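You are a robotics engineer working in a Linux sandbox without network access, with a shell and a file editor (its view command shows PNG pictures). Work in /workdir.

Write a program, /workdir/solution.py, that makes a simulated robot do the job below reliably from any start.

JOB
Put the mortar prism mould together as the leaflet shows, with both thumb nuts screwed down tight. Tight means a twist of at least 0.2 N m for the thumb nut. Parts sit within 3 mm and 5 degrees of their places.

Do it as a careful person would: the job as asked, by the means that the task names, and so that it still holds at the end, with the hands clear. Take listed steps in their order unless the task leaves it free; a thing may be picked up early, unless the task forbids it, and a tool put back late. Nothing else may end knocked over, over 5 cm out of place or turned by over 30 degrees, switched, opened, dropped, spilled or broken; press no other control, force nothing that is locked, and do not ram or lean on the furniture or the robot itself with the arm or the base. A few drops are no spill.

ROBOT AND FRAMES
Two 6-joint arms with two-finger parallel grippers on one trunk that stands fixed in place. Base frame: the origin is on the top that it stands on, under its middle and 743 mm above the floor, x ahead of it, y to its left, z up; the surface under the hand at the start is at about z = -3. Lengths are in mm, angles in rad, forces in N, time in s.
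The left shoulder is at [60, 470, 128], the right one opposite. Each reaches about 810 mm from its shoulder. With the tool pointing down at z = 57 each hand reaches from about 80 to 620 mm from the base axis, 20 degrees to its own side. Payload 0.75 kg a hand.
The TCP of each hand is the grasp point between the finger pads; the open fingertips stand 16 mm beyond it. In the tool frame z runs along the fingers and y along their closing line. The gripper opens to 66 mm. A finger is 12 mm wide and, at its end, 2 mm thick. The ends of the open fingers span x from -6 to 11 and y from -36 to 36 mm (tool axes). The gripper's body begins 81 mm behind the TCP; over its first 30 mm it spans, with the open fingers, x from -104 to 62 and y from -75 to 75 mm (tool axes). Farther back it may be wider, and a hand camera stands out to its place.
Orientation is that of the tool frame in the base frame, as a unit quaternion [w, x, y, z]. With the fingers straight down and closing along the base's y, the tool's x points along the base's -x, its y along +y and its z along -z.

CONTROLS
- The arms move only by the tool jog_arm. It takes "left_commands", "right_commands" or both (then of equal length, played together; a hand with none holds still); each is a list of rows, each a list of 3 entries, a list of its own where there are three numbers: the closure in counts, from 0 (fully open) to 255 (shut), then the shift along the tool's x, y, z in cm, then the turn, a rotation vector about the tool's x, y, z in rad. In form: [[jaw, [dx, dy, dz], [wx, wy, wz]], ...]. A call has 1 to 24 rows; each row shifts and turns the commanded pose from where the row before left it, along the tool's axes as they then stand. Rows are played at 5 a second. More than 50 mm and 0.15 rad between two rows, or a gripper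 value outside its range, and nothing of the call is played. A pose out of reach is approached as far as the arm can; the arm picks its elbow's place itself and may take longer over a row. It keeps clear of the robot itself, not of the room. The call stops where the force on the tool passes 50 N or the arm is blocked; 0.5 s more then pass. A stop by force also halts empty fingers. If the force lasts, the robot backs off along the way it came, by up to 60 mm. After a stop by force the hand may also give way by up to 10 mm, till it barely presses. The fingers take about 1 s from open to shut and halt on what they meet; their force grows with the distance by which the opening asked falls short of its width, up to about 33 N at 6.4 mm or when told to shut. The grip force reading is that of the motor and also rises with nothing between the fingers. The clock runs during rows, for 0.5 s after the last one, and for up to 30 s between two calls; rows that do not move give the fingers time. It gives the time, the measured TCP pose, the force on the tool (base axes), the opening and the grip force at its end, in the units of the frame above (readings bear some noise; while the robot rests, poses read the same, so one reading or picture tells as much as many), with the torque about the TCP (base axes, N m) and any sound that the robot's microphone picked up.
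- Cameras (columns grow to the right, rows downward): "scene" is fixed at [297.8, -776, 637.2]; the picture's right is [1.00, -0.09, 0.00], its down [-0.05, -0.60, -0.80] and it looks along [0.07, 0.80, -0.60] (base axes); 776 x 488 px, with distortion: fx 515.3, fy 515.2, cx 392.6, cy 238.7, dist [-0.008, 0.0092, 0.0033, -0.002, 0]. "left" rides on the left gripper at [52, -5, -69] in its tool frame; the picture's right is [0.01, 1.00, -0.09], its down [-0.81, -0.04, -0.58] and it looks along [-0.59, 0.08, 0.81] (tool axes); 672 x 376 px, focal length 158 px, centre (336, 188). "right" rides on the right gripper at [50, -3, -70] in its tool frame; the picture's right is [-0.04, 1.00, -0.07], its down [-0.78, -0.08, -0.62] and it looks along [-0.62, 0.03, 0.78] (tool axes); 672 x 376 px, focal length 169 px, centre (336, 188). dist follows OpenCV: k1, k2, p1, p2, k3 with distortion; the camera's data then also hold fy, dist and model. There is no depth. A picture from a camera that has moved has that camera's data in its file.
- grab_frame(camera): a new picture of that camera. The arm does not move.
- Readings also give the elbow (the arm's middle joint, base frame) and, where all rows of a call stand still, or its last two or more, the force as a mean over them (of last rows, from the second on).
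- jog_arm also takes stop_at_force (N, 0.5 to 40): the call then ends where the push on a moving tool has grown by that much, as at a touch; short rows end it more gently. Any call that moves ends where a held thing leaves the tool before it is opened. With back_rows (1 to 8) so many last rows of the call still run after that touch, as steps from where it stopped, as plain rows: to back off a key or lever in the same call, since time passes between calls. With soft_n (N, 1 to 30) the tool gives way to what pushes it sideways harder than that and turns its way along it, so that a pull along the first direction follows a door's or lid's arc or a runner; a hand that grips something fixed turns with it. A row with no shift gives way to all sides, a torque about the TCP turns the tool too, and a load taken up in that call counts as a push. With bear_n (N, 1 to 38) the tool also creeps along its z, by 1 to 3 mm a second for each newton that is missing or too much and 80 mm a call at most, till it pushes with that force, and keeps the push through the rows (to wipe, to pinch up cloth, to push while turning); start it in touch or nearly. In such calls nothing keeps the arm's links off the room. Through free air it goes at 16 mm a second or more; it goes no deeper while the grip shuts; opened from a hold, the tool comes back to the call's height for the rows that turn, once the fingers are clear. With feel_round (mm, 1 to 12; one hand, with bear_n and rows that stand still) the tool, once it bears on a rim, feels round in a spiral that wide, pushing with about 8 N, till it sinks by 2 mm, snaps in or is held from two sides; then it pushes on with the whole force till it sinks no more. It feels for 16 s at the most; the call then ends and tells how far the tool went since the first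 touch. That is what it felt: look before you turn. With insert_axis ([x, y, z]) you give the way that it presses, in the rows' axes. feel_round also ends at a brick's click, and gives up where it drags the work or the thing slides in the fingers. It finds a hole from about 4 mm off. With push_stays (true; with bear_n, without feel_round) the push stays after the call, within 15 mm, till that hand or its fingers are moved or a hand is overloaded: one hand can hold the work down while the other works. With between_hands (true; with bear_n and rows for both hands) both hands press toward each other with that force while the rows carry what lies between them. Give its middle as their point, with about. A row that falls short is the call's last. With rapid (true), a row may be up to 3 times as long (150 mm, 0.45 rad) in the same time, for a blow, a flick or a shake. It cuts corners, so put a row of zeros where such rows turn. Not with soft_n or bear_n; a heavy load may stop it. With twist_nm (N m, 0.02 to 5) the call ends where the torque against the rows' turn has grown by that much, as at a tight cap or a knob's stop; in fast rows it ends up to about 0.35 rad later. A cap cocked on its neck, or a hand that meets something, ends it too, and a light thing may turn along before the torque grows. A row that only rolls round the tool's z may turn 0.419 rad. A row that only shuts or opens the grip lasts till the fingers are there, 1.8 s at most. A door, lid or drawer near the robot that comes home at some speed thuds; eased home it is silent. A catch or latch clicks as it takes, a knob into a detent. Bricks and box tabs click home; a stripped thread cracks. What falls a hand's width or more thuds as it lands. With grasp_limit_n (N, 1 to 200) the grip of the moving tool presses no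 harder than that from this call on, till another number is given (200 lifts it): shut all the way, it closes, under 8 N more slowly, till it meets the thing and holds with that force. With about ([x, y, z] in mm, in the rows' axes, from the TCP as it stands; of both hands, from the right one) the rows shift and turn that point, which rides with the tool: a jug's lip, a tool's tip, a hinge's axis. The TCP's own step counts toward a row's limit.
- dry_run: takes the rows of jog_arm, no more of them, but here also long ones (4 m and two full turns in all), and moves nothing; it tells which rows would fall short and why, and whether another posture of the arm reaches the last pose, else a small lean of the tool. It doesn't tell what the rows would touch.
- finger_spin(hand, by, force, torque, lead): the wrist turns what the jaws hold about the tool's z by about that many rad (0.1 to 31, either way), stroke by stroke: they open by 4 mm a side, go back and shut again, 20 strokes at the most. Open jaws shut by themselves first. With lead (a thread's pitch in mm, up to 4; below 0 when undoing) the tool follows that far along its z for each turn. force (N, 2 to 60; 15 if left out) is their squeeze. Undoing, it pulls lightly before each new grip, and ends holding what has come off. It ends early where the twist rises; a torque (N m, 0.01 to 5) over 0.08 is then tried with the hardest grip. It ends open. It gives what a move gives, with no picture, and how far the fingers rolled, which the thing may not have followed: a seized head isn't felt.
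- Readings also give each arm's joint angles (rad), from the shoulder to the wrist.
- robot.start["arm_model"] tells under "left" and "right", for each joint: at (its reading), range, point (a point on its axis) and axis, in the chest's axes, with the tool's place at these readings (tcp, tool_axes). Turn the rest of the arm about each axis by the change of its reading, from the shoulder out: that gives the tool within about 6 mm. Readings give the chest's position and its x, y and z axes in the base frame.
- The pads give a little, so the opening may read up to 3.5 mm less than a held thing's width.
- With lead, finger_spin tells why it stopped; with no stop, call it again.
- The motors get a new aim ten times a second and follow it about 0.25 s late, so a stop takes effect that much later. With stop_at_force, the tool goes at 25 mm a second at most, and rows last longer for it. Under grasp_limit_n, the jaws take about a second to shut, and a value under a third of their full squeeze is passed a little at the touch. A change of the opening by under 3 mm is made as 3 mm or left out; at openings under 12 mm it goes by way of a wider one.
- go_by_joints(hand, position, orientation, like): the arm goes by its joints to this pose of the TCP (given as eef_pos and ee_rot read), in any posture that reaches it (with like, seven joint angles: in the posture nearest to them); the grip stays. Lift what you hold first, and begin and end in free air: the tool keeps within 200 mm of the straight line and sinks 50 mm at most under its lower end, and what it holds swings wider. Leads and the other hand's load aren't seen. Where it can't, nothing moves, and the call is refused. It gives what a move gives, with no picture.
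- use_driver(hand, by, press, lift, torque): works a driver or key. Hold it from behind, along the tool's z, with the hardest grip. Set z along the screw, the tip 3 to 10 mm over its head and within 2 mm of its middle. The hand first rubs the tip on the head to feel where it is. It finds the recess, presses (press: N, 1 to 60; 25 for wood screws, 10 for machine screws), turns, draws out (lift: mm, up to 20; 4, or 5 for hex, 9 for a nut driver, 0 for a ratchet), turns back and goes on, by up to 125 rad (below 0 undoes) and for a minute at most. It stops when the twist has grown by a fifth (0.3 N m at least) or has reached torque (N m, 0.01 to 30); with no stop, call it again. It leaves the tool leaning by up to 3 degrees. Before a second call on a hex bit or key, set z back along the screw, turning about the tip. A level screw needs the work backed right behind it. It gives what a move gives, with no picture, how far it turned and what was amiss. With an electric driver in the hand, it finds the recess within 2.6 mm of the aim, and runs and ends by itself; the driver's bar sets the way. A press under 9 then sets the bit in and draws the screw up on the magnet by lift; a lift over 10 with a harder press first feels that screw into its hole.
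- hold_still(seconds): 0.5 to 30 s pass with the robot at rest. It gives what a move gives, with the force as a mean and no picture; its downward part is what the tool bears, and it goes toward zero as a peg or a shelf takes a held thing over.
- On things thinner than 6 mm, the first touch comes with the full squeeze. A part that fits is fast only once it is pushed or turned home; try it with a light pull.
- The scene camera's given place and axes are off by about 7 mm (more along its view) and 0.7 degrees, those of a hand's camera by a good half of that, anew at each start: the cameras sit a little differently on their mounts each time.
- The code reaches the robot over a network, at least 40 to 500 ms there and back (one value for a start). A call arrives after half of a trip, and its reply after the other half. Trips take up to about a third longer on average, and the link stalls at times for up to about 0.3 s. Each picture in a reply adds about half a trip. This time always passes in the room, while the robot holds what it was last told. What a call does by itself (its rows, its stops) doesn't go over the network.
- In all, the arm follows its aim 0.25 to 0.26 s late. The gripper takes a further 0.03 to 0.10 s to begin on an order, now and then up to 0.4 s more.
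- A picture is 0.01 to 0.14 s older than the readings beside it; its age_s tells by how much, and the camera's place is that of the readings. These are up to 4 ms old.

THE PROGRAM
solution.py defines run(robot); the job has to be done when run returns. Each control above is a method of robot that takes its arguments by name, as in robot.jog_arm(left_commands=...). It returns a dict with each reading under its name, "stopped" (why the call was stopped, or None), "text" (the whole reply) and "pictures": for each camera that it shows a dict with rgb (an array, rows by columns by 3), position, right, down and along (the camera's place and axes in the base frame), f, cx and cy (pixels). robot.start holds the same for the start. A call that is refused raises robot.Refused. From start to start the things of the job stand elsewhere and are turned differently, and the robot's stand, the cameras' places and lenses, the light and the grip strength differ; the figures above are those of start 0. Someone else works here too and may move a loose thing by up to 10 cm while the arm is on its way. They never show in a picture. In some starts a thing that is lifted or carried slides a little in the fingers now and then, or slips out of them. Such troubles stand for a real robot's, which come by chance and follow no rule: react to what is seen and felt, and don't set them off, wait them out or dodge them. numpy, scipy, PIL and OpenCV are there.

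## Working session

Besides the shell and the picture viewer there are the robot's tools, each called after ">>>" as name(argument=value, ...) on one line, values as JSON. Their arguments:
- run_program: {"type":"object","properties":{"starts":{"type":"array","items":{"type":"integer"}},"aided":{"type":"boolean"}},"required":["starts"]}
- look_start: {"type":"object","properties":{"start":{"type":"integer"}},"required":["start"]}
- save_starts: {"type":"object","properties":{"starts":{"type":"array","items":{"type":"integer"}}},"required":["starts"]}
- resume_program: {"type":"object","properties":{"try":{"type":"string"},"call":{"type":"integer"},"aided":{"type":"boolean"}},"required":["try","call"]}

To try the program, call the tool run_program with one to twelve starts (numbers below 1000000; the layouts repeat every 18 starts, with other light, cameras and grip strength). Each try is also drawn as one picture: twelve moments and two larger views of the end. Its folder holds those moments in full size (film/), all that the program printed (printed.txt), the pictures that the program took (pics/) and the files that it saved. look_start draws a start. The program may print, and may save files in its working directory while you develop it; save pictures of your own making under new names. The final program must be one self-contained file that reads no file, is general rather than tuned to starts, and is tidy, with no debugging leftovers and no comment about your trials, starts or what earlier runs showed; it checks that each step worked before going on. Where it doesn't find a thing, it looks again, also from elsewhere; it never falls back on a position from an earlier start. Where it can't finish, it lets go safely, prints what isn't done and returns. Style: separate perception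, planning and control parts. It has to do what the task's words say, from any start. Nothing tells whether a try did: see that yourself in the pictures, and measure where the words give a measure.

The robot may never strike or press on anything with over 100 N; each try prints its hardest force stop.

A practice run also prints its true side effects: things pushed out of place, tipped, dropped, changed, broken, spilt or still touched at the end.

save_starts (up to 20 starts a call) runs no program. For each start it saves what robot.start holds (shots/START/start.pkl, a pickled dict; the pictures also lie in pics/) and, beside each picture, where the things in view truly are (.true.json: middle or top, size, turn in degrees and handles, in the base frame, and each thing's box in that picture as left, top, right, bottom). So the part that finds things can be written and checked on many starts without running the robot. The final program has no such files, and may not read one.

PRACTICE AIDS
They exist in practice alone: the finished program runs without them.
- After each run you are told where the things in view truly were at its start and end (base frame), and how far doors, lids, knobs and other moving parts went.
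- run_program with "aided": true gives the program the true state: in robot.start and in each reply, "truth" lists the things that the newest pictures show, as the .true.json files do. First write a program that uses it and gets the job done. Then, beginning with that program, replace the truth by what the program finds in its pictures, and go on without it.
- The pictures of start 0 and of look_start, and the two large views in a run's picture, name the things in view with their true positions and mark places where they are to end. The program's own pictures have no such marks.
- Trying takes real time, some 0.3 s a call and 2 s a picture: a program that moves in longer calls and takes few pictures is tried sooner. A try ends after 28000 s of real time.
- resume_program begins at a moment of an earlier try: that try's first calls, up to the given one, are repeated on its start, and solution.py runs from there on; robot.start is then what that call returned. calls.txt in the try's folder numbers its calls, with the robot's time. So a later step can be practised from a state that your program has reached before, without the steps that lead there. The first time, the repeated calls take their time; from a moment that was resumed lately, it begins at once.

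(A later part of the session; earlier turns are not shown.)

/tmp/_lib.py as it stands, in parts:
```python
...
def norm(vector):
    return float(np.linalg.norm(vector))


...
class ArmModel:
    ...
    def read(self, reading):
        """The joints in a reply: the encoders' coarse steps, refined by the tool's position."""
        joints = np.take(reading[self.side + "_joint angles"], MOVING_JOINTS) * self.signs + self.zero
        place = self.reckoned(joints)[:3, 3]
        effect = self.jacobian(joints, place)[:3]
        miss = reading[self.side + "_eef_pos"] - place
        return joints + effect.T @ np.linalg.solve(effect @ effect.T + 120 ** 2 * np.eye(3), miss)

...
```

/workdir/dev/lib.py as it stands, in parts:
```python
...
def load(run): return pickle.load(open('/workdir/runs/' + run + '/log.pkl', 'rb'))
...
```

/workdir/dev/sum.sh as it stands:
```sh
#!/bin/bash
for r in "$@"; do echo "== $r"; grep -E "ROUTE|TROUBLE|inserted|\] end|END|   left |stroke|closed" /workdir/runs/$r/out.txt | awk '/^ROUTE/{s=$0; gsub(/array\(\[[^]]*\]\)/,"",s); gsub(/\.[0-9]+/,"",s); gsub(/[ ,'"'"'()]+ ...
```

```bash
cd /workdir/dev; ./sum.sh 030_start102 030_start103 030_start106 030_start107 | cut -c1-420
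```

```text
== 030_start102

end plate 43 [ 360 -373 15] [ right 0 10 ]: NOT19.5 NOT17.0 <TROUBLE 159 the right arm was stopped in row 1 (right hand): the held thing left the tool;>
end plate 172 [ 416 -251 36] [ right 1 10 ]: in1.2 L0.90
end plate 219 [ 259 -510 15] [ right 0 30 ]: NOT19.0 in0.7 L0.89
thumb nut 301 [190 333 7] [ left -45 right 0 ]: in-2.8 L0.82
thumb nut 347 [126 -78 21] [ right 0 ]: in6.8 S5.7/t0.1 L0.74
thumb nut 535 [585 132 7] [ left -52 right 0 ]: in-2.5 L0.85
thumb nut 582 [124 -76 21] [ right 0 ]: in7.6 S5.7/t0.2 <TROUBLE 753 the right arm was stopped in row 10 (right hand): the arm was blocked (hand on> <TROUBLE 758 the right hand doesn't come up> <TROUBLE 763 the right hand doesn't come up> <TROUBLE 769 the right hand doesn't come up> <TROUBLE 776 the right hand doesn't come up> S5.7/t0.2 L0.82
divider 839 [310 212 24] [ left 0 10 right 0 10 ]: in0.1 L0.87
divider 884 [132 -15 15] [ right 0 10 ]: in-0.5 L0.73
divider 943 [312 165 24] [ left 0 10 right 0 10 ]: E2.5 in0.5 L0.88
divider 989 [132 -15 15] [ right 0 10 ]: in-0.2 L0.81
divider 1052 [313 117 24] [ left 0 10 right 0 10 ]: E2.5 in0.8 L0.86
divider 1099 [132 -15 15] [ right 0 10 ]: E6.25 in-1.8 L0.81
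divider 1160 [314 69 24] [ left 0 20 right 0 20 ]: in1.5 L0.85
divider 1208 [166 -2 15] [ right 0 20 ]: in0.9 L0.85 <END True [] 1274 1639.7 real 1958>
== 030_start103

end plate 43 [ 246 -338 16] [ right 0 10 ]: in1.6 L0.88
end plate 92 [ 380 -443 16] [ right 0 20 ]: in1.2 L0.88
thumb nut 146 [370 88 20] [ right -45 right 0 ]: in-3.0 L0.68
thumb nut 192 [133 -67 22] [ right 0 ]: in6.8 S5.7/t0.3 L0.80
thumb nut 379 [364 181. 20] [ left -60 left 0 ]: in-1.5 L0.68
thumb nut 422 [453 252 22] [ left 0 ]: in6.9 S5.7/t1.4 L0.81
divider 611 [209 232 27] [ left 0 20 right 0 10 ]: in1.7 L0.86
divider 663 [142 -45 16] [ right 0 10 ]: E4.0 E7.75 in-1.6 L0.88
divider 722 [215 137. 26] [ left 0 10 right 0 10 ]: E16.25 in4.8 L0.89
divider 771 [138 -5 16] [ right 0 10 ]: E-2.25 <TROUBLE 823 the right arm doesn't follow its aim> E12.5 in-4.2 L0.76
divider 882 [212 184 27] [ left 0 20 right 0 10 ]: in0.5 L0.89
divider 927 [140 -38 16] [ right 0 10 ]: in0.1 L0.80
divider 991 [219 89 26] [ left 0 20 right 0 20 ]: in1.1 L0.88
divider 1036 [141. -39 16] [ right 0 20 ]: E-5.5 NOT36.4 E6.75 NOT34.4 in-0.3 L0.80 <END True [] 1150 1487.8 real 1785>
== 030_start106

end plate 93 [ 273 -260 14] [ right 0 20 ]: in1.7 L0.88
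end plate 141 [ 430 -184 14] [ right 0 0 right 1 40 ]: in0.8 L0.89
end plate 188 [ 268 -143 14] [ right 1 40 ]: in0.8 L0.92
thumb nut 239 [476 429 8] [ left 60 left 0 ]: in2.1 L0.72
thumb nut 289 [230 123 34] [ left 0 ]: in6.6 S5.7/t0.3 L0.80
thumb nut 474 [446 -11 6] [ right -60 left 0 ]: in-0.2 L0.79
thumb nut 530 [203 -2 34] [ left 0 ]: <TROUBLE 552 the left arm was stopped in row 5 (left hand): the held thing left the tool; t>
thumb nut 575 [199 4 34] [ left 0 ]: in6.6 S3.9/t0.3 L0.82
divider 798 [308 244 25] [ left 0 10 ]: in-0.7 L0.88
divider 859 [297 291 25] [ left 0 10 ]: E8.25 E7.0 NOT28.9 <TROUBLE 907 the divider doesn't go into its place> E6.75 in-1.9 L0.89
divider 948 [297 338 24] [ left 0 10 ]: in-0.1 L0.87
divider 1004 [296 383 24] [ left 0 20 ]: in-0.5 L0.79
divider 1058 [441 109 14] [ left 0 20 ]: in0.2 L0.77 <END True [] 1128 1781.6 real 1979>
== 030_start107

end plate 44 [ 194 -367 7] [ right 0 30 ]: <TROUBLE 61 the right arm was stopped in row 5 (right hand): the held thing left the tool; >
end plate 74 [ 197 -362 7] [ right 0 30 ]: <TROUBLE 92 the right arm was stopped in row 6 (right hand): the held thing left the tool; >
end plate 106 [ 214 -360 7] [ right 0 30 ]: in0.9 L0.87
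end plate 155 [ 240 -166 7] [ right 0 -20 ]: in0.9 L0.82
thumb nut 203 [447 410 4] [ left -52 left 0 ]: in-0.8 L0.78
thumb nut 252 [111 72 13 ] [ left 0 ]: in8.3 S5.7/t0.1 L0.82
thumb nut 461 [499 247 4] [ left -60 right 0 ]: in-1.1 L0.76
thumb nut 505 [111 -69 13 ] [ right 0 ]: in7.1 S5.7/t0.6 L0.69
divider 740 [320 356 19] [ left 0 20 ]: in-0.7 L0.88
divider 802 [311 313 19] [ left 0 20 ]: <TROUBLE 822 the left arm was stopped in row 5 (left hand): the held thing left the tool; t>
divider 835 [312 313 19 ] [ left 0 20 ]: E3.5 in-1.1 L0.86
divider 891 [307 269 18] [ left 0 20 ]: in-0.2 L0.89
divider 947 [303 226 18] [ left 0 0 ]: E5.0 in-0.9 L0.85 <END True [] 1019 1349.6 real 1595>
```

View /workdir/runs/030_start102/film.png

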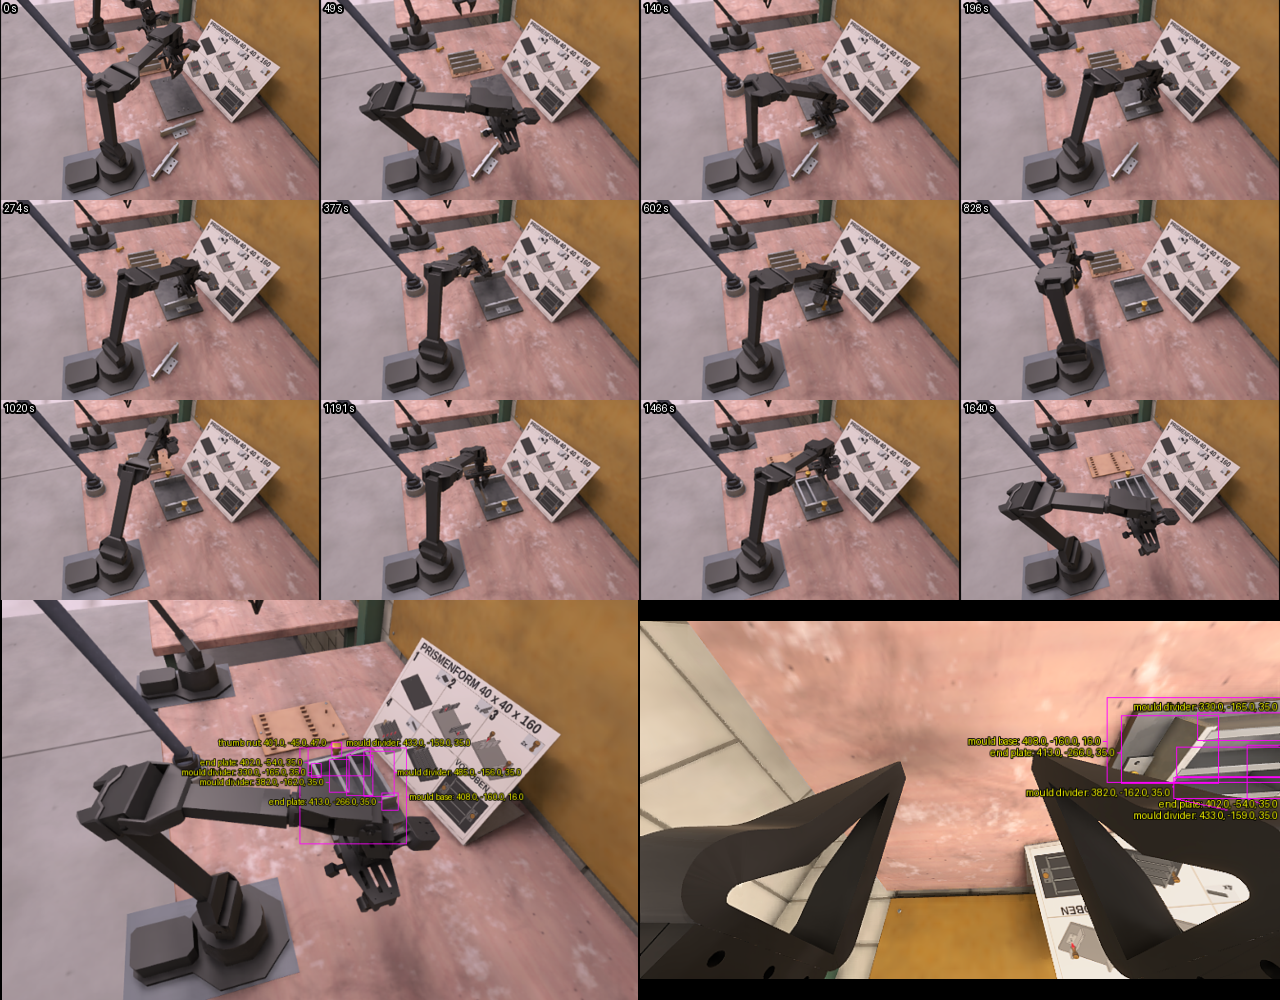

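```bash
cd /workdir/dev; n=$(grep -n "TROUBLE 753" ../runs/030_start102/out.txt | cut -d: -f1); sed -n "$((n-22)),$((n+50))p" ../runs/030_start102/out.txt | cut -c1-190; grep leaflet ../runs/030_start102/out.txt; ls ../runs/030_start102 | grep job_07; ls ../runs/030_start102 | grep job_06
```

```text
     turn -2.1 torque 0.07 [400.6, -45.8, 66.8] [-9.8, -10.4, -1.7] 26.9
     turn -1.9 torque 0.06 [400.4, -45.4, 66.7] [-2.1, -1.3, -0.5] 26.9
     turn -1.6 torque 0.01 [400.6, -44.9, 66.7] [-5.0, -5.4, -0.1] 26.9
     turn -1.4 torque 0.01 [401.1, -44.7, 66.6] [0.7, 1.7, -0.4] 26.9
     turn -1.1 torque 0.02 [401.5, -44.4, 66.6] [-1.8, -0.5, -0.3] 26.9
     turn -0.9 torque 0.07 [401.8, -44.2, 66.5] [-6.1, -8.1, -3.0] 26.9
     turn -0.6 torque 0.03 [402.3, -44.2, 66.5] [1.8, 1.3, -1.8] 26.9
     turn -0.4 torque 0.07 [402.8, -44.3, 66.3] [-5.5, -7.7, -2.5] 26.9
     turn -0.1 torque 0.03 [403.2, -44.5, 66.3] [-1.6, -3.8, -0.5] 26.9
     turn 0.1 torque -0.01 [403.6, -44.7, 66.3] [2.4, 4.4, -1.1] 26.9
     turn 0.4 torque -0.01 [403.9, -45.0, 66.2] [6.3, 7.4, 0.8] 26.9
     turn 0.6 torque 0.03 [404.0, -45.6, 66.1] [10.4, 12.7, 1.5] 26.9
     turn 0.9 torque 0.02 [404.1, -46.0, 66.0] [8.6, 9.8, 0.0] 26.9
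     turn 1.1 torque 0.01 [404.1, -46.2, 66.1] [11.3, 14.5, 1.8] 26.9
     turn 1.4 torque 0.03 [404.1, -46.7, 66.1] [2.4, 3.5, 0.4] 26.9
     turn 1.6 torque 0.01 [404.0, -47.2, 66.2] [-3.9, -5.0, -0.2] 26.9
     turn 1.9 torque 0.06 [403.6, -47.6, 66.2] [-4.2, -4.8, -0.2] 26.9
     turn 2.1 torque 0.05 [403.3, -47.8, 66.1] [-8.0, -9.4, -2.2] 26.9
     turn 2.4 torque 0.03 [402.8, -48.0, 66.0] [6.5, 8.3, 1.9] 26.9
     turn 2.6 torque 0.04 [402.3, -47.8, 65.8] [6.8, 7.5, -0.4] 26.9
     turn 2.9 torque 0.03 [401.9, -47.8, 65.8] [-3.1, -4.1, -0.4] 26.9
   #753 jog_arm stopped in row 10 (right hand): the arm was blocked (hand on something outside); the commanded pose is now the measured one ['stops so far: 1', 'stopped in row 10 (right hand
TROUBLE 753 the right arm was stopped in row 10 (right hand): the arm was blocked (hand on something outside); the commanded pose is now the measured one
   #754 jog_arm None ['stops so far: 1']
   #755 jog_arm None ['stops so far: 1']
       nudge [0.0 0.0 0.0 | 0.00 0.00 0.00] rise 5.0 stir 0.0 z 62.6 press -15.3 [0. 0. 0.] [ -1.  -6. -13.   7.   7.   4.]
   #756 jog_arm None ['stops so far: 1']
       nudge [-0.1 -0.2 0.0 | -0.02 0.02 0.40] rise 5.0 stir 0.0 z 62.7 press -17.6 [0.  0.  0.2] [ -2. -14. -23.   9.   5.  -5.]
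   #757 jog_arm None ['stops so far: 1']
       nudge [-0.0 -0.3 0.0 | 0.13 0.08 0.48] rise 5.0 stir 0.0 z 62.6 press -19.0 [0.  0.  0.6] [ -2. -26. -24.   7.  -1.  -8.]
   #758 jog_arm None ['stops so far: 1']
       nudge [0.1 -0.5 0.0 | 0.37 -0.13 0.17] rise 5.0 stir 0.0 z 62.6 press -27.3 [0.  0.  0.2] [ -2. -37. -29.   6.   7.  -7.]
TROUBLE 758 the right hand doesn't come up
   #759 jog_arm None ['stops so far: 1']
   #760 jog_arm None ['stops so far: 1']
       nudge [0.0 0.0 0.0 | 0.00 0.00 0.00] rise 5.0 stir 0.0 z 62.7 press -14.6 [0.  0.  0.2] [  0.  -7. -11.   6.   2.  -7.]
   #761 jog_arm None ['stops so far: 1']
       nudge [0.0 -0.1 0.0 | 0.07 -0.06 -0.01] rise 5.0 stir 0.0 z 62.6 press -17.2 [0.  0.  0.3] [  0. -16. -20.   6.   2.  -7.]
   #762 jog_arm None ['stops so far: 1']
       nudge [0.1 -0.2 0.0 | 0.15 -0.14 -0.03] rise 5.0 stir 0.0 z 62.6 press -21.9 [0.  0.  0.3] [ -0. -26. -27.   6.   4.  -6.]
   #763 jog_arm None ['stops so far: 1']
       nudge [0.1 -0.3 0.0 | 0.26 -0.10 -0.09] rise 5.0 stir 0.0 z 62.5 press -31.8 [0.  0.  0.3] [ -0. -36. -32.   5.   5.  -4.]
TROUBLE 763 the right hand doesn't come up
   #764 jog_arm None ['stops so far: 1']
   #765 jog_arm None ['stops so far: 1']
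       nudge [0.0 0.0 0.0 | 0.00 0.00 0.00] rise 5.0 stir 0.0 z 62.4 press -14.1 [0.  0.  0.6] [ -1. -14.   0.   5. -10.  -5.]
   #766 jog_arm None ['stops so far: 1']
       nudge [0.0 -0.1 0.0 | 0.33 -0.27 -0.03] rise 5.0 stir 0.0 z 62.4 press -18.6 [0.  0.  0.3] [ -1. -25.  -4.   5.   2.  -4.]
   #767 jog_arm None ['stops so far: 1']
       nudge [0.0 -0.2 0.0 | 0.31 -0.26 -0.03] rise 5.0 stir 0.0 z 62.4 press -19.5 [0.  0.  0.1] [ -1. -35.  -9.   5.   2.  -4.]
   #768 jog_arm None ['stops so far: 1']
       nudge [0.1 -0.2 0.0 | 0.32 -0.27 -0.04] rise 5.0 stir 0.0 z 62.4 press -18.9 [0. 0. 0.] [ -1. -46. -14.   4.   2.  -3.]
   #769 jog_arm None ['stops so far: 1']
       nudge [0.2 -0.3 0.0 | 0.31 -0.27 -0.05] rise 5.0 stir 0.0 z 62.4 press -25.8 [0.  0.  0.1] [ -1. -57. -20.   2.   2.  -2.]
TROUBLE 769 the right hand doesn't come up
   #770 jog_arm None ['stops so far: 1']
   #771 jog_arm None ['stops so far: 1']
       nudge [0.0 0.0 0.0 | 0.00 0.00 0.00] rise 5.0 stir 0.0 z 62.2 press -13.8 [0.  0.  0.3] [ -1. -11.  -5.   6.  -6.  -4.]
   #772 jog_arm None ['stops so far: 1']
       nudge [0.1 -0.1 0.0 | 0.31 0.01 -0.00] rise 5.0 stir 0.0 z 62.3 press -21.2 [0.  0.  0.2] [ -1. -20. -13.   5.   1.  -4.]
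   #773 jog_arm None ['stops so far: 1']
       nudge [0.1 -0.2 0.0 | 0.35 0.02 -0.03] rise 5.0 stir 0.0 z 62.3 press -19.4 [0.  0.  0.1] [ -1. -29. -22.   4.   2.  -3.]
   #774 jog_arm None ['stops so far: 1']
       nudge [0.2 -0.3 0.0 | 0.35 0.02 -0.04] rise 5.0 stir 0.0 z 62.3 press -19.8 [0. 0. 0.] [ -1. -37. -31.   3.   3.  -2.]
   #775 jog_arm None ['stops so far: 1']
       nudge [0.2 -0.3 0.0 | 0.31 0.04 -0.04] rise 5.0 stir 0.0 z 62.3 press -22.6 [0. 0. 0.] [ -2. -46. -41.   1.   3.  -3.]
   #776 jog_arm None ['stops so far: 1']
       nudge [0.3 -0.4 0.0 | 0.31 0.04 0.06] rise 5.0 stir 0.0 z 62.4 press -37.1 [0.  0.  0.6] [ -2. -59. -41.   0.  -6.  -4.]
TROUBLE 776 the right hand doesn't come up
   #777 jog_arm None ['stops so far: 1']
   #778 jog_arm None ['stops so far: 1']
       nudge [0.0 0.0 0.0 | 0.00 0.00 0.00] rise 5.0 stir 0.0 z 62.4 press -11.9 [0. 0. 0.] [  0.  -5. -14.   2.  -3.  -4.]
   #779 jog_arm None ['stops so far: 1']
   leaflet [0.7, 0.7, 0.72, 0.8, 0.8, 0.81, 0.86, 0.86, 0.85]
job_0791.pkl
job_0602.pkl
```

```bash
cd /workdir/dev; cat tj.py; python3 tj.py 030_start102 right 744 790 | cut -c1-200
```

```text
exec(open('lib.py').read())
run,side,a,b=sys.argv[1],sys.argv[2],int(sys.argv[3]),int(sys.argv[4])
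st,log=load(run); m=ArmModel(st,side); np.set_printoptions(precision=2)
for i in range(a-1,b):
    n,k,r=log[i]
    if n=='jog_arm' and side+'_commands' in k:
        print(i+1,len(k[side+'_commands']),k[side+'_commands'][0][0],'t%.1f'%r['t'],np.round(r[side+'_eef_pos']),m.read(r),r[side+'_gripper_width'],np.round(r[side+'_ft_force']),(r['stopped'] or '')[:60])
744 1 255 t976.8 [404. -47.  66.] [ 0.9   0.96  0.74 -0.02  1.46  1.34] 26.9 [2. 4. 0.] 
745 1 255 t977.6 [404. -47.  66.] [ 0.9   0.96  0.74 -0.02  1.46  1.59] 26.9 [-4. -5. -0.] 
746 1 255 t978.5 [404. -48.  66.] [ 0.9   0.96  0.74 -0.02  1.46  1.84] 26.9 [-4. -5. -0.] 
747 1 255 t979.3 [403. -48.  66.] [ 0.9   0.96  0.74 -0.02  1.46  2.08] 26.9 [-8. -9. -2.] 
748 1 255 t980.1 [403. -48.  66.] [ 0.9   0.96  0.74 -0.02  1.47  2.33] 26.9 [6. 8. 2.] 
749 1 255 t980.9 [402. -48.  66.] [ 0.9   0.96  0.74 -0.02  1.47  2.58] 26.9 [ 7.  8. -0.] 
750 1 255 t981.6 [402. -48.  66.] [ 0.9   0.96  0.74 -0.02  1.47  2.83] 26.9 [-3. -4. -0.] 
751 1 255 t982.4 [402. -48.  66.] [ 0.9   0.96  0.74 -0.02  1.47  2.84] 26.9 [2. 3. 3.] 
752 2 105 t983.6 [402. -48.  66.] [ 0.9   0.96  0.74 -0.02  1.47  2.84] 38.8 [3. 4. 3.] 
753 15 105 t986.1 [394. -45.  66.] [0.9  0.96 0.74 0.02 1.48 0.27] 38.6 [1. 4. 0.] stopped in row 10 (right hand): the arm was blocked (hand on
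754 5 105 t987.7 [394. -45.  66.] [0.9  0.96 0.74 0.01 1.48 0.27] 38.8 [2. 2. 0.] 
755 1 105 t988.5 [394. -45.  66.] [0.9  0.96 0.74 0.01 1.48 0.28] 38.8 [ -9. -12. -10.] 
756 1 105 t989.2 [394. -45.  66.] [0.9  0.96 0.74 0.01 1.48 0.28] 38.8 [ -8. -10. -13.] 
757 1 105 t990.0 [394. -45.  66.] [0.9  0.97 0.73 0.01 1.49 0.27] 38.9 [ -3.  -3. -14.] 
758 1 105 t990.8 [394. -45.  66.] [0.9  0.97 0.73 0.01 1.49 0.27] 38.8 [-10. -12. -22.] 
759 5 105 t992.4 [394. -45.  66.] [0.9  0.97 0.73 0.01 1.49 0.27] 38.8 [2. 3. 1.] 
760 1 105 t993.2 [394. -45.  66.] [0.9  0.97 0.72 0.01 1.5  0.27] 38.8 [-11. -14. -10.] 
761 1 105 t994.0 [394. -45.  66.] [0.9  0.97 0.72 0.01 1.5  0.27] 38.8 [-13. -16. -12.] 
762 1 105 t994.8 [394. -45.  66.] [0.9  0.97 0.72 0.01 1.5  0.27] 38.9 [ -9. -11. -17.] 
763 1 105 t995.5 [394. -45.  66.] [0.9  0.97 0.72 0.01 1.5  0.27] 38.9 [-15. -20. -27.] 
764 5 105 t997.1 [395. -45.  66.] [0.9  0.97 0.72 0.01 1.5  0.27] 38.8 [-2. -2. -3.] 
765 1 105 t998.0 [395. -45.  66.] [0.9  0.98 0.7  0.01 1.52 0.27] 38.8 [-11. -13.  -9.] 
766 1 105 t998.8 [395. -45.  66.] [0.9  0.98 0.7  0.01 1.52 0.27] 38.8 [ -7.  -9. -14.] 
767 1 105 t999.6 [394. -45.  66.] [0.9  0.98 0.7  0.01 1.52 0.27] 38.8 [ -2.  -3. -15.] 
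768 1 105 t1000.4 [394. -45.  66.] [0.9  0.98 0.7  0.01 1.52 0.27] 38.8 [  7.   8. -14.] 
769 1 105 t1001.1 [394. -44.  66.] [0.9  0.98 0.7  0.01 1.52 0.27] 38.8 [  5.   7. -21.] 
770 5 105 t1002.7 [395. -45.  66.] [0.9  0.98 0.7  0.01 1.52 0.27] 38.8 [-10. -13.  -5.] 
771 1 105 t1003.5 [395. -45.  66.] [0.9  0.99 0.69 0.   1.53 0.28] 38.8 [ -8. -10.  -9.] 
772 1 105 t1004.3 [395. -45.  66.] [0.9  0.99 0.69 0.   1.53 0.28] 38.8 [-12. -15. -16.] 
773 1 105 t1005.1 [394. -44.  66.] [0.9  0.99 0.69 0.   1.53 0.28] 38.9 [ -2.   0. -15.] 
774 1 105 t1005.9 [394. -44.  66.] [0.9  0.99 0.69 0.   1.53 0.28] 38.9 [  2.   3. -15.] 
775 1 105 t1006.7 [394. -44.  66.] [0.9  0.99 0.69 0.   1.53 0.28] 38.9 [  2.   3. -18.] 
776 1 105 t1007.6 [394. -44.  66.] [0.9  0.99 0.68 0.   1.53 0.28] 38.9 [-17. -23. -32.] 
777 6 105 t1009.4 [395. -45.  66.] [0.9  0.99 0.68 0.   1.53 0.28] 38.8 [ 8. 10.  4.] 
778 1 105 t1010.2 [395. -45.  66.] [ 0.9   0.99  0.68 -0.    1.53  0.28] 38.8 [-8. -9. -7.] 
779 1 105 t1011.0 [395. -44.  66.] [0.9  0.99 0.68 0.   1.53 0.28] 38.9 [-10. -12.  -9.] 
780 1 105 t1011.8 [395. -44.  66.] [ 0.91  0.99  0.68 -0.    1.54  0.28] 38.9 [-19. -23. -17.] 
781 1 105 t1012.6 [402. -38.  81.] [ 0.91  0.99  0.62 -0.01  1.55  0.28] 38.9 [-1. -3. -6.] 
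782 6 105 t1014.3 [393. -45. 142.] [0.91 0.98 0.45 0.   1.76 0.28] 38.8 [ 0.  0. -4.] 
783 24 0 t1019.8 [376. -31. 161.] [ 0.96  0.91  0.51 -0.04  1.71  2.33] 65.8 [11. 13.  3.] 
784 2 0 t1020.9 [376. -31. 162.] [ 0.96  0.9   0.52 -0.04  1.7   2.4 ] 65.8 [ 7. 10.  2.] 
786 18 0 t1025.3 [370. -51. 162.] [ 0.95  0.84  0.64 -0.04  1.69  0.89] 65.8 [ 7. 11.  2.] 
788 14 0 t1028.8 [391. -67. 170.] [ 0.9   0.84  0.61 -0.04  1.71 -0.36] 65.8 [-8. -8. -4.] 
790 18 0 t1033.1 [408. -51. 172.] [ 0.89  0.91  0.47 -0.04  1.72 -1.87] 65.8 [3. 6. 3.] 
```

```bash
cd /workdir/dev; n=$(grep -n "TROUBLE 753" ../runs/030_start102/out.txt | cut -d: -f1); m=$(grep -n "SAVED 602" ../runs/030_start102/out.txt | cut -d: -f1); sed -n "$m,$((n))p" ../runs/030_start102/out.txt | sed -n '/stroke/,$p' | grep -vE "turn (-?[0-1]\.|-?2\.[0-4])" | cut -c1-150
```

```text
   stroke -2.85433 2.85433 tilt 0.2
  [063] bearings 0.77 [0.5 -0.6 0.0 | 0.01 -0.00 0.14] [-0.0 -0.4 0.8 | -0.19 -0.34 0.08]
     height 7.4 
       nudge [-0.1 1.7 0.0 | 0.75 -0.80 -0.36] rise 6.5 stir 0.0 z 67.8 press -6.2 [0.2 0.9 0.2] [ -5. -16.  -8.   9.   2.  10.]
       nudge [1.9 2.4 0.0 | 0.38 -0.88 -0.23] rise 2.3 stir 0.0 z 69.9 press -7.2 [0.2 0.9 0.4] [ -5. -16. -11.   7.  -1.  10.]
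       nudge [0.7 0.3 0.0 | -0.23 -0.52 0.02] rise 1.0 stir 0.0 z 70.0 press -6.8 [0.2 0.9 0.2] [ -5. -16. -15.   6.   5.  10.]
       nudge [0.0 0.0 0.0 | 0.00 0.00 0.00] rise -2.0 stir 0.0 z 67.6 press -0.6 [0.2 0.5 0.1] [-6.  0. -9.  7.  5.  9.]
       nudge [0.0 0.0 0.0 | 0.00 0.00 0.00] rise -2.0 stir 0.0 z 67.6 press -0.5 [0.2 0.2 0.4] [-5.  4. -6.  8.  6.  9.]
       nudge [0.0 0.0 0.0 | 0.00 0.00 0.00] rise -2.0 stir 0.0 z 67.5 press 1.6 [0.2 0.1 0.6] [-5.  8. -5.  7.  8.  9.]
     turn 2.9 torque -0.00 [402.3, -46.3, 69.5] [5.7, 7.2, 6.7] 26.9
  [064] bearings 0.73 [0.4 -0.5 0.0 | 0.01 -0.00 0.00] [-0.0 -0.4 1.0 | -0.22 -0.22 0.04]
     height 6.3 
       nudge [2.7 2.2 0.0 | 0.01 -0.14 0.36] rise 3.8 stir 0.0 z 71.0 press -6.6 [0.2 0.1 0.8] [ -7.  11. -21.   5.   2.  10.]
       nudge [-0.1 -0.8 0.0 | -0.60 0.50 -0.05] rise 0.0 stir 0.0 z 69.0 press -6.0 [0.2 0.3 0.3] [ -7.  16. -32.   4.  16.   9.]
       nudge [-0.2 -0.4 0.0 | -0.41 0.35 0.10] rise 1.3 stir 0.0 z 69.6 press -4.9 [0.2 0.7 0.7] [ -7.  16. -31.   9.  14.   7.]
       nudge [-2.4 -1.4 0.0 | -0.43 0.74 0.07] rise 0.0 stir 0.0 z 69.7 press -6.3 [0.2 0.7 0.8] [ -7.  15. -30.   9.  18.   5.]
       nudge [-1.3 -1.2 0.0 | -0.36 0.40 0.11] rise 0.0 stir 0.0 z 69.6 press -5.6 [0.2 0.7 0.8] [ -7.  15. -30.   8.  17.   3.]
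       nudge [0.0 0.0 0.0 | 0.00 0.00 0.00] rise -2.0 stir 0.0 z 66.8 press 1.3 [0.2 0.3 0.6] [ -7.   6. -17.   8.   9.   7.]
     turn 2.9 torque 0.01 [402.4, -47.0, 69.3] [-1.0, -2.4, -0.3] 26.9
  [065] bearings 0.76 [0.3 -0.2 0.0 | 0.01 0.00 0.03] [-0.1 -0.2 0.8 | -0.23 -0.18 0.03]
     height 5.5 
       nudge [3.4 1.2 0.0 | 0.50 -0.36 0.31] rise 3.8 stir 0.0 z 65.6 press -6.9 [0.1 0.2 0.3] [-11.   2. -25.   9.   8.   7.]
       nudge [1.4 1.9 0.0 | 0.72 0.19 -0.05] rise 3.4 stir 0.0 z 67.2 press -6.6 [0.5 0.1 0.4] [-11.   1. -31.  10.  11.   8.]
       nudge [-0.9 0.2 0.0 | 0.16 0.65 0.03] rise 2.4 stir 0.0 z 72.5 press -7.7 [0.5 0.1 0.8] [-10.  -1. -23.  12.   5.   7.]
       nudge [-2.3 -1.0 -0.0 | -0.17 0.79 0.11] rise -1.0 stir 0.0 z 72.4 press -6.4 [0.5 0.2 0.3] [-10.  -0. -19.  12.   8.   4.]
       nudge [-0.2 -0.8 -0.0 | -0.02 0.29 0.10] rise -1.0 stir 0.0 z 71.9 press -4.2 [0.5 0.2 0.4] [-10.   1. -16.   8.  11.   3.]
     turn 2.9 torque 0.04 [402.2, -46.3, 72.8] [-3.0, -2.5, -0.3] 26.9
  [066] bearings 0.78 [-0.1 -0.0 0.0 | 0.01 -0.00 -0.05] [0.1 0.0 1.1 | -0.17 -0.17 -0.01]
     height 4.1 
       nudge [2.6 2.9 0.0 | 0.69 -0.60 0.14] rise 2.4 stir 0.0 z 68.1 press -5.6 [0.5 0.1 0.6] [ -8.  -1. -21.   8.   5.   5.]
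       nudge [0.3 0.4 0.0 | 0.05 -0.06 0.05] rise 1.6 stir 0.0 z 70.8 press -8.0 [0.5 0.1 0.8] [ -8.  -2. -17.   9.  -0.   4.]
     turn 2.9 torque 0.03 [402.3, -46.4, 71.3] [6.7, 8.8, 1.8] 27.0
  [067] bearings 0.77 [-0.1 0.1 0.0 | 0.01 -0.00 -0.00] [-0.0 0.1 0.9 | -0.19 -0.21 -0.01]
     height 3.1 
       nudge [0.7 1.7 0.0 | 0.32 -0.06 0.52] rise 1.7 stir 0.0 z 69.1 press -4.6 [0.5 0.1 0.7] [ -8.   3. -16.   9.   4.   9.]
       nudge [0.2 0.7 0.0 | 0.03 0.03 -0.19] rise 0.0 stir 0.0 z 69.3 press -6.0 [0.5 0.  0.3] [ -8.   6. -20.  11.  10.  12.]
     turn -2.6 torque 0.02 [402.6, -46.1, 69.3] [-3.4, -3.4, 0.2] 26.9
     turn 2.6 torque 0.03 [402.3, -45.7, 68.6] [-3.6, -2.5, -0.9] 26.9
     turn 2.9 torque 0.05 [402.4, -45.8, 68.5] [-4.8, -4.2, -1.6] 26.9
  [068] bearings 0.78 [0.1 0.1 0.0 | 0.01 0.00 0.03] [-0.1 -0.0 0.9 | -0.22 -0.13 0.01]
     height 2.0 
       nudge [1.6 1.0 0.0 | 0.09 0.06 -0.15] rise 4.5 stir 0.0 z 63.8 press -6.9 [0.5 0.  0.2] [ -8.   3. -31.   6.   9.  13.]
       nudge [0.7 -0.1 0.0 | -0.20 0.30 -0.32] rise 3.9 stir 0.0 z 72.1 press -6.1 [0.5 0.  0.7] [ -8.   6. -22.   4.   6.  19.]
       nudge [-3.1 -4.6 -0.0 | -1.24 1.15 -0.30] rise -1.5 stir 0.0 z 71.8 press -6.1 [0.5 0.  0.8] [ -8.  10. -22.  10.  11.  13.]
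       nudge [-1.3 0.1 -0.0 | 0.01 0.64 0.23] rise -1.2 stir 0.0 z 71.8 press -6.0 [0.5 0.2 0.3] [ -8.  12. -19.   9.   8.   9.]
       nudge [-0.2 -0.3 -0.0 | -0.05 0.32 0.26] rise -1.3 stir 0.0 z 71.6 press -4.5 [0.5 0.3 0.1] [ -8.  12. -15.   9.   9.  10.]
       nudge [-0.3 -0.3 -0.0 | -0.03 0.31 -0.02] rise -1.1 stir 0.0 z 68.3 press -5.4 [0.5 0.7 0.1] [ -8.   8. -12.   9.   3.  10.]
       nudge [0.9 1.3 0.0 | 0.58 -0.17 -0.02] rise 1.0 stir 0.0 z 68.3 press -6.5 [0.5 0.5 0.1] [ -8.   7. -15.   9.   1.  10.]
       nudge [0.7 1.0 0.0 | 0.49 -0.11 -0.02] rise 1.0 stir 0.0 z 68.4 press -2.9 [0.5 0.5 0. ] [ -8.   6. -18.   7.   8.  11.]
       nudge [-0.1 -0.8 0.0 | -0.00 0.14 -0.01] rise 0.0 stir 0.0 z 68.4 press -4.1 [0.5 0.5 0. ] [ -8.   6. -18.   6.   9.  11.]
       nudge [-0.2 -0.8 0.0 | -0.01 0.15 -0.01] rise 0.0 stir 0.0 z 68.5 press -5.6 [0.5 0.5 0. ] [ -8.   6. -16.   4.   6.  11.]
     turn -2.6 torque 0.04 [400.5, -47.0, 66.6] [7.8, 10.5, 1.7] 26.9
     turn 2.6 torque 0.04 [402.3, -47.8, 65.8] [6.8, 7.5, -0.4] 26.9
     turn 2.9 torque 0.03 [401.9, -47.8, 65.8] [-3.1, -4.1, -0.4] 26.9
   #753 jog_arm stopped in row 10 (right hand): the arm was blocked (hand on something outside); the commanded pose is now the measured one ['stops so
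TROUBLE 753 the right arm was stopped in row 10 (right hand): the arm was blocked (hand on something outside); the commanded pose is now the measured 
```

```bash
cd /workdir/dev; cat > sag.py <<'E'
exec(open('lib.py').read())
for run in sys.argv[1:]:
    st,log=load(run); out={'close':[], 'open':[], 'pick':[]}
    for side in ('left','right'):
        L=[(i,k[side+'_commands'],r) for i,(n,k,r) in enumerate(log) if n=='jog_arm' and side+'_commands' in k]
        for j in range(2,len(L)-1):
            a,b=L[j-1][1][0][0],L[j][1][0][0]
            if a==b or len(L[j][1])!=2: continue
            nxt=L[j+1][1][0]; w=L[j][2][side+'_gripper_width']; z=L[j][2][side+'_eef_pos'][2]
            d=np.subtract(L[j][2][side+'_eef_pos'],L[j-2][2][side+'_eef_pos'])
            roll=lambda c:c[0][1]==[0,0,0]
            scr=any(roll(L[q][1]) for q in range(j+1,min(j+6,len(L))))
            if b==255: out['close' if scr else 'pick'].append((d[2],norm(d[:2])))
            elif a==255 and scr: out['open'].append((d[2],norm(d[:2])))
    print(run,' | '.join('%s n%d dz %s xy %s'%(k,len(v),np.percentile(np.array(v)[:,0],(0,20,50,100)),np.percentile(np.array(v)[:,1],(50,100))) for k,v in out.items()))
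E
python3 sag.py 030_start10{0,1,2,3,4,5,6,7,8}
```

```text
030_start100 close n14 dz [-0.8  -0.14  0.2   1.7 ] xy [0.8  1.26] | open n14 dz [-4.8  0.   0.   2.5] xy [0.21 1.61] | pick n10 dz [-2.6 -1.8 -1.1  0.3] xy [0.78 4.16]
030_start101 close n14 dz [-0.1  0.   0.   0.2] xy [0.44 0.72] | open n14 dz [-0.1  0.   0.   0.2] xy [0.34 1.58] | pick n10 dz [-0.8  -0.42 -0.15  0.7 ] xy [0.5  1.08]
030_start102 close n14 dz [-5.1  -2.44 -0.4   0.6 ] xy [0.92 2.76] | open n14 dz [-3.4  -0.74 -0.2   0.1 ] xy [0.64 1.53] | pick n15 dz [-1.8 -0.9 -0.2  1.8] xy [0.4 1.8]
030_start103 close n14 dz [-2.2  -0.84 -0.15  0.2 ] xy [0.59 1.68] | open n14 dz [-1.3  -0.14  0.    1.2 ] xy [0.5  1.42] | pick n14 dz [-2.5  -0.94 -0.1   0.5 ] xy [0.52 1.1 ]
030_start104 close n12 dz [-0.2  0.   0.   0.2] xy [0.59 1.84] | open n12 dz [-0.1  0.   0.   0.1] xy [0.34 1.24] | pick n12 dz [-1.9  -0.68 -0.15  0.2 ] xy [0.5  0.95]
030_start105 close n14 dz [-0.6  -0.04  0.    0.9 ] xy [0.62 1.28] | open n14 dz [-0.1  0.   0.   0.2] xy [0.25 0.81] | pick n11 dz [-1.9 -0.7 -0.2  0. ] xy [0.41 2.62]
030_start106 close n17 dz [-1.4 -0.1  0.   0.2] xy [0.64 1.41] | open n17 dz [-0.8  -0.08  0.    0.1 ] xy [0.22 1.4 ] | pick n13 dz [-3.1  -1.64 -0.3   1.7 ] xy [0.67 2.26]
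030_start107 close n16 dz [-1.4  -0.4  -0.05  1.6 ] xy [0.71 1.27] | open n16 dz [-1.4 -0.4 -0.1  0.3] xy [0.82 3.28] | pick n13 dz [-0.6  -0.36 -0.2   0.3 ] xy [0.32 1.04]
030_start108 close n14 dz [-2.6 -0.8  0.   0.9] xy [0.76 2.42] | open n14 dz [-0.9 -0.1 -0.1  1.5] xy [0.62 1.63] | pick n11 dz [-2.2 -0.8 -0.1  0.3] xy [0.36 2.97]
```

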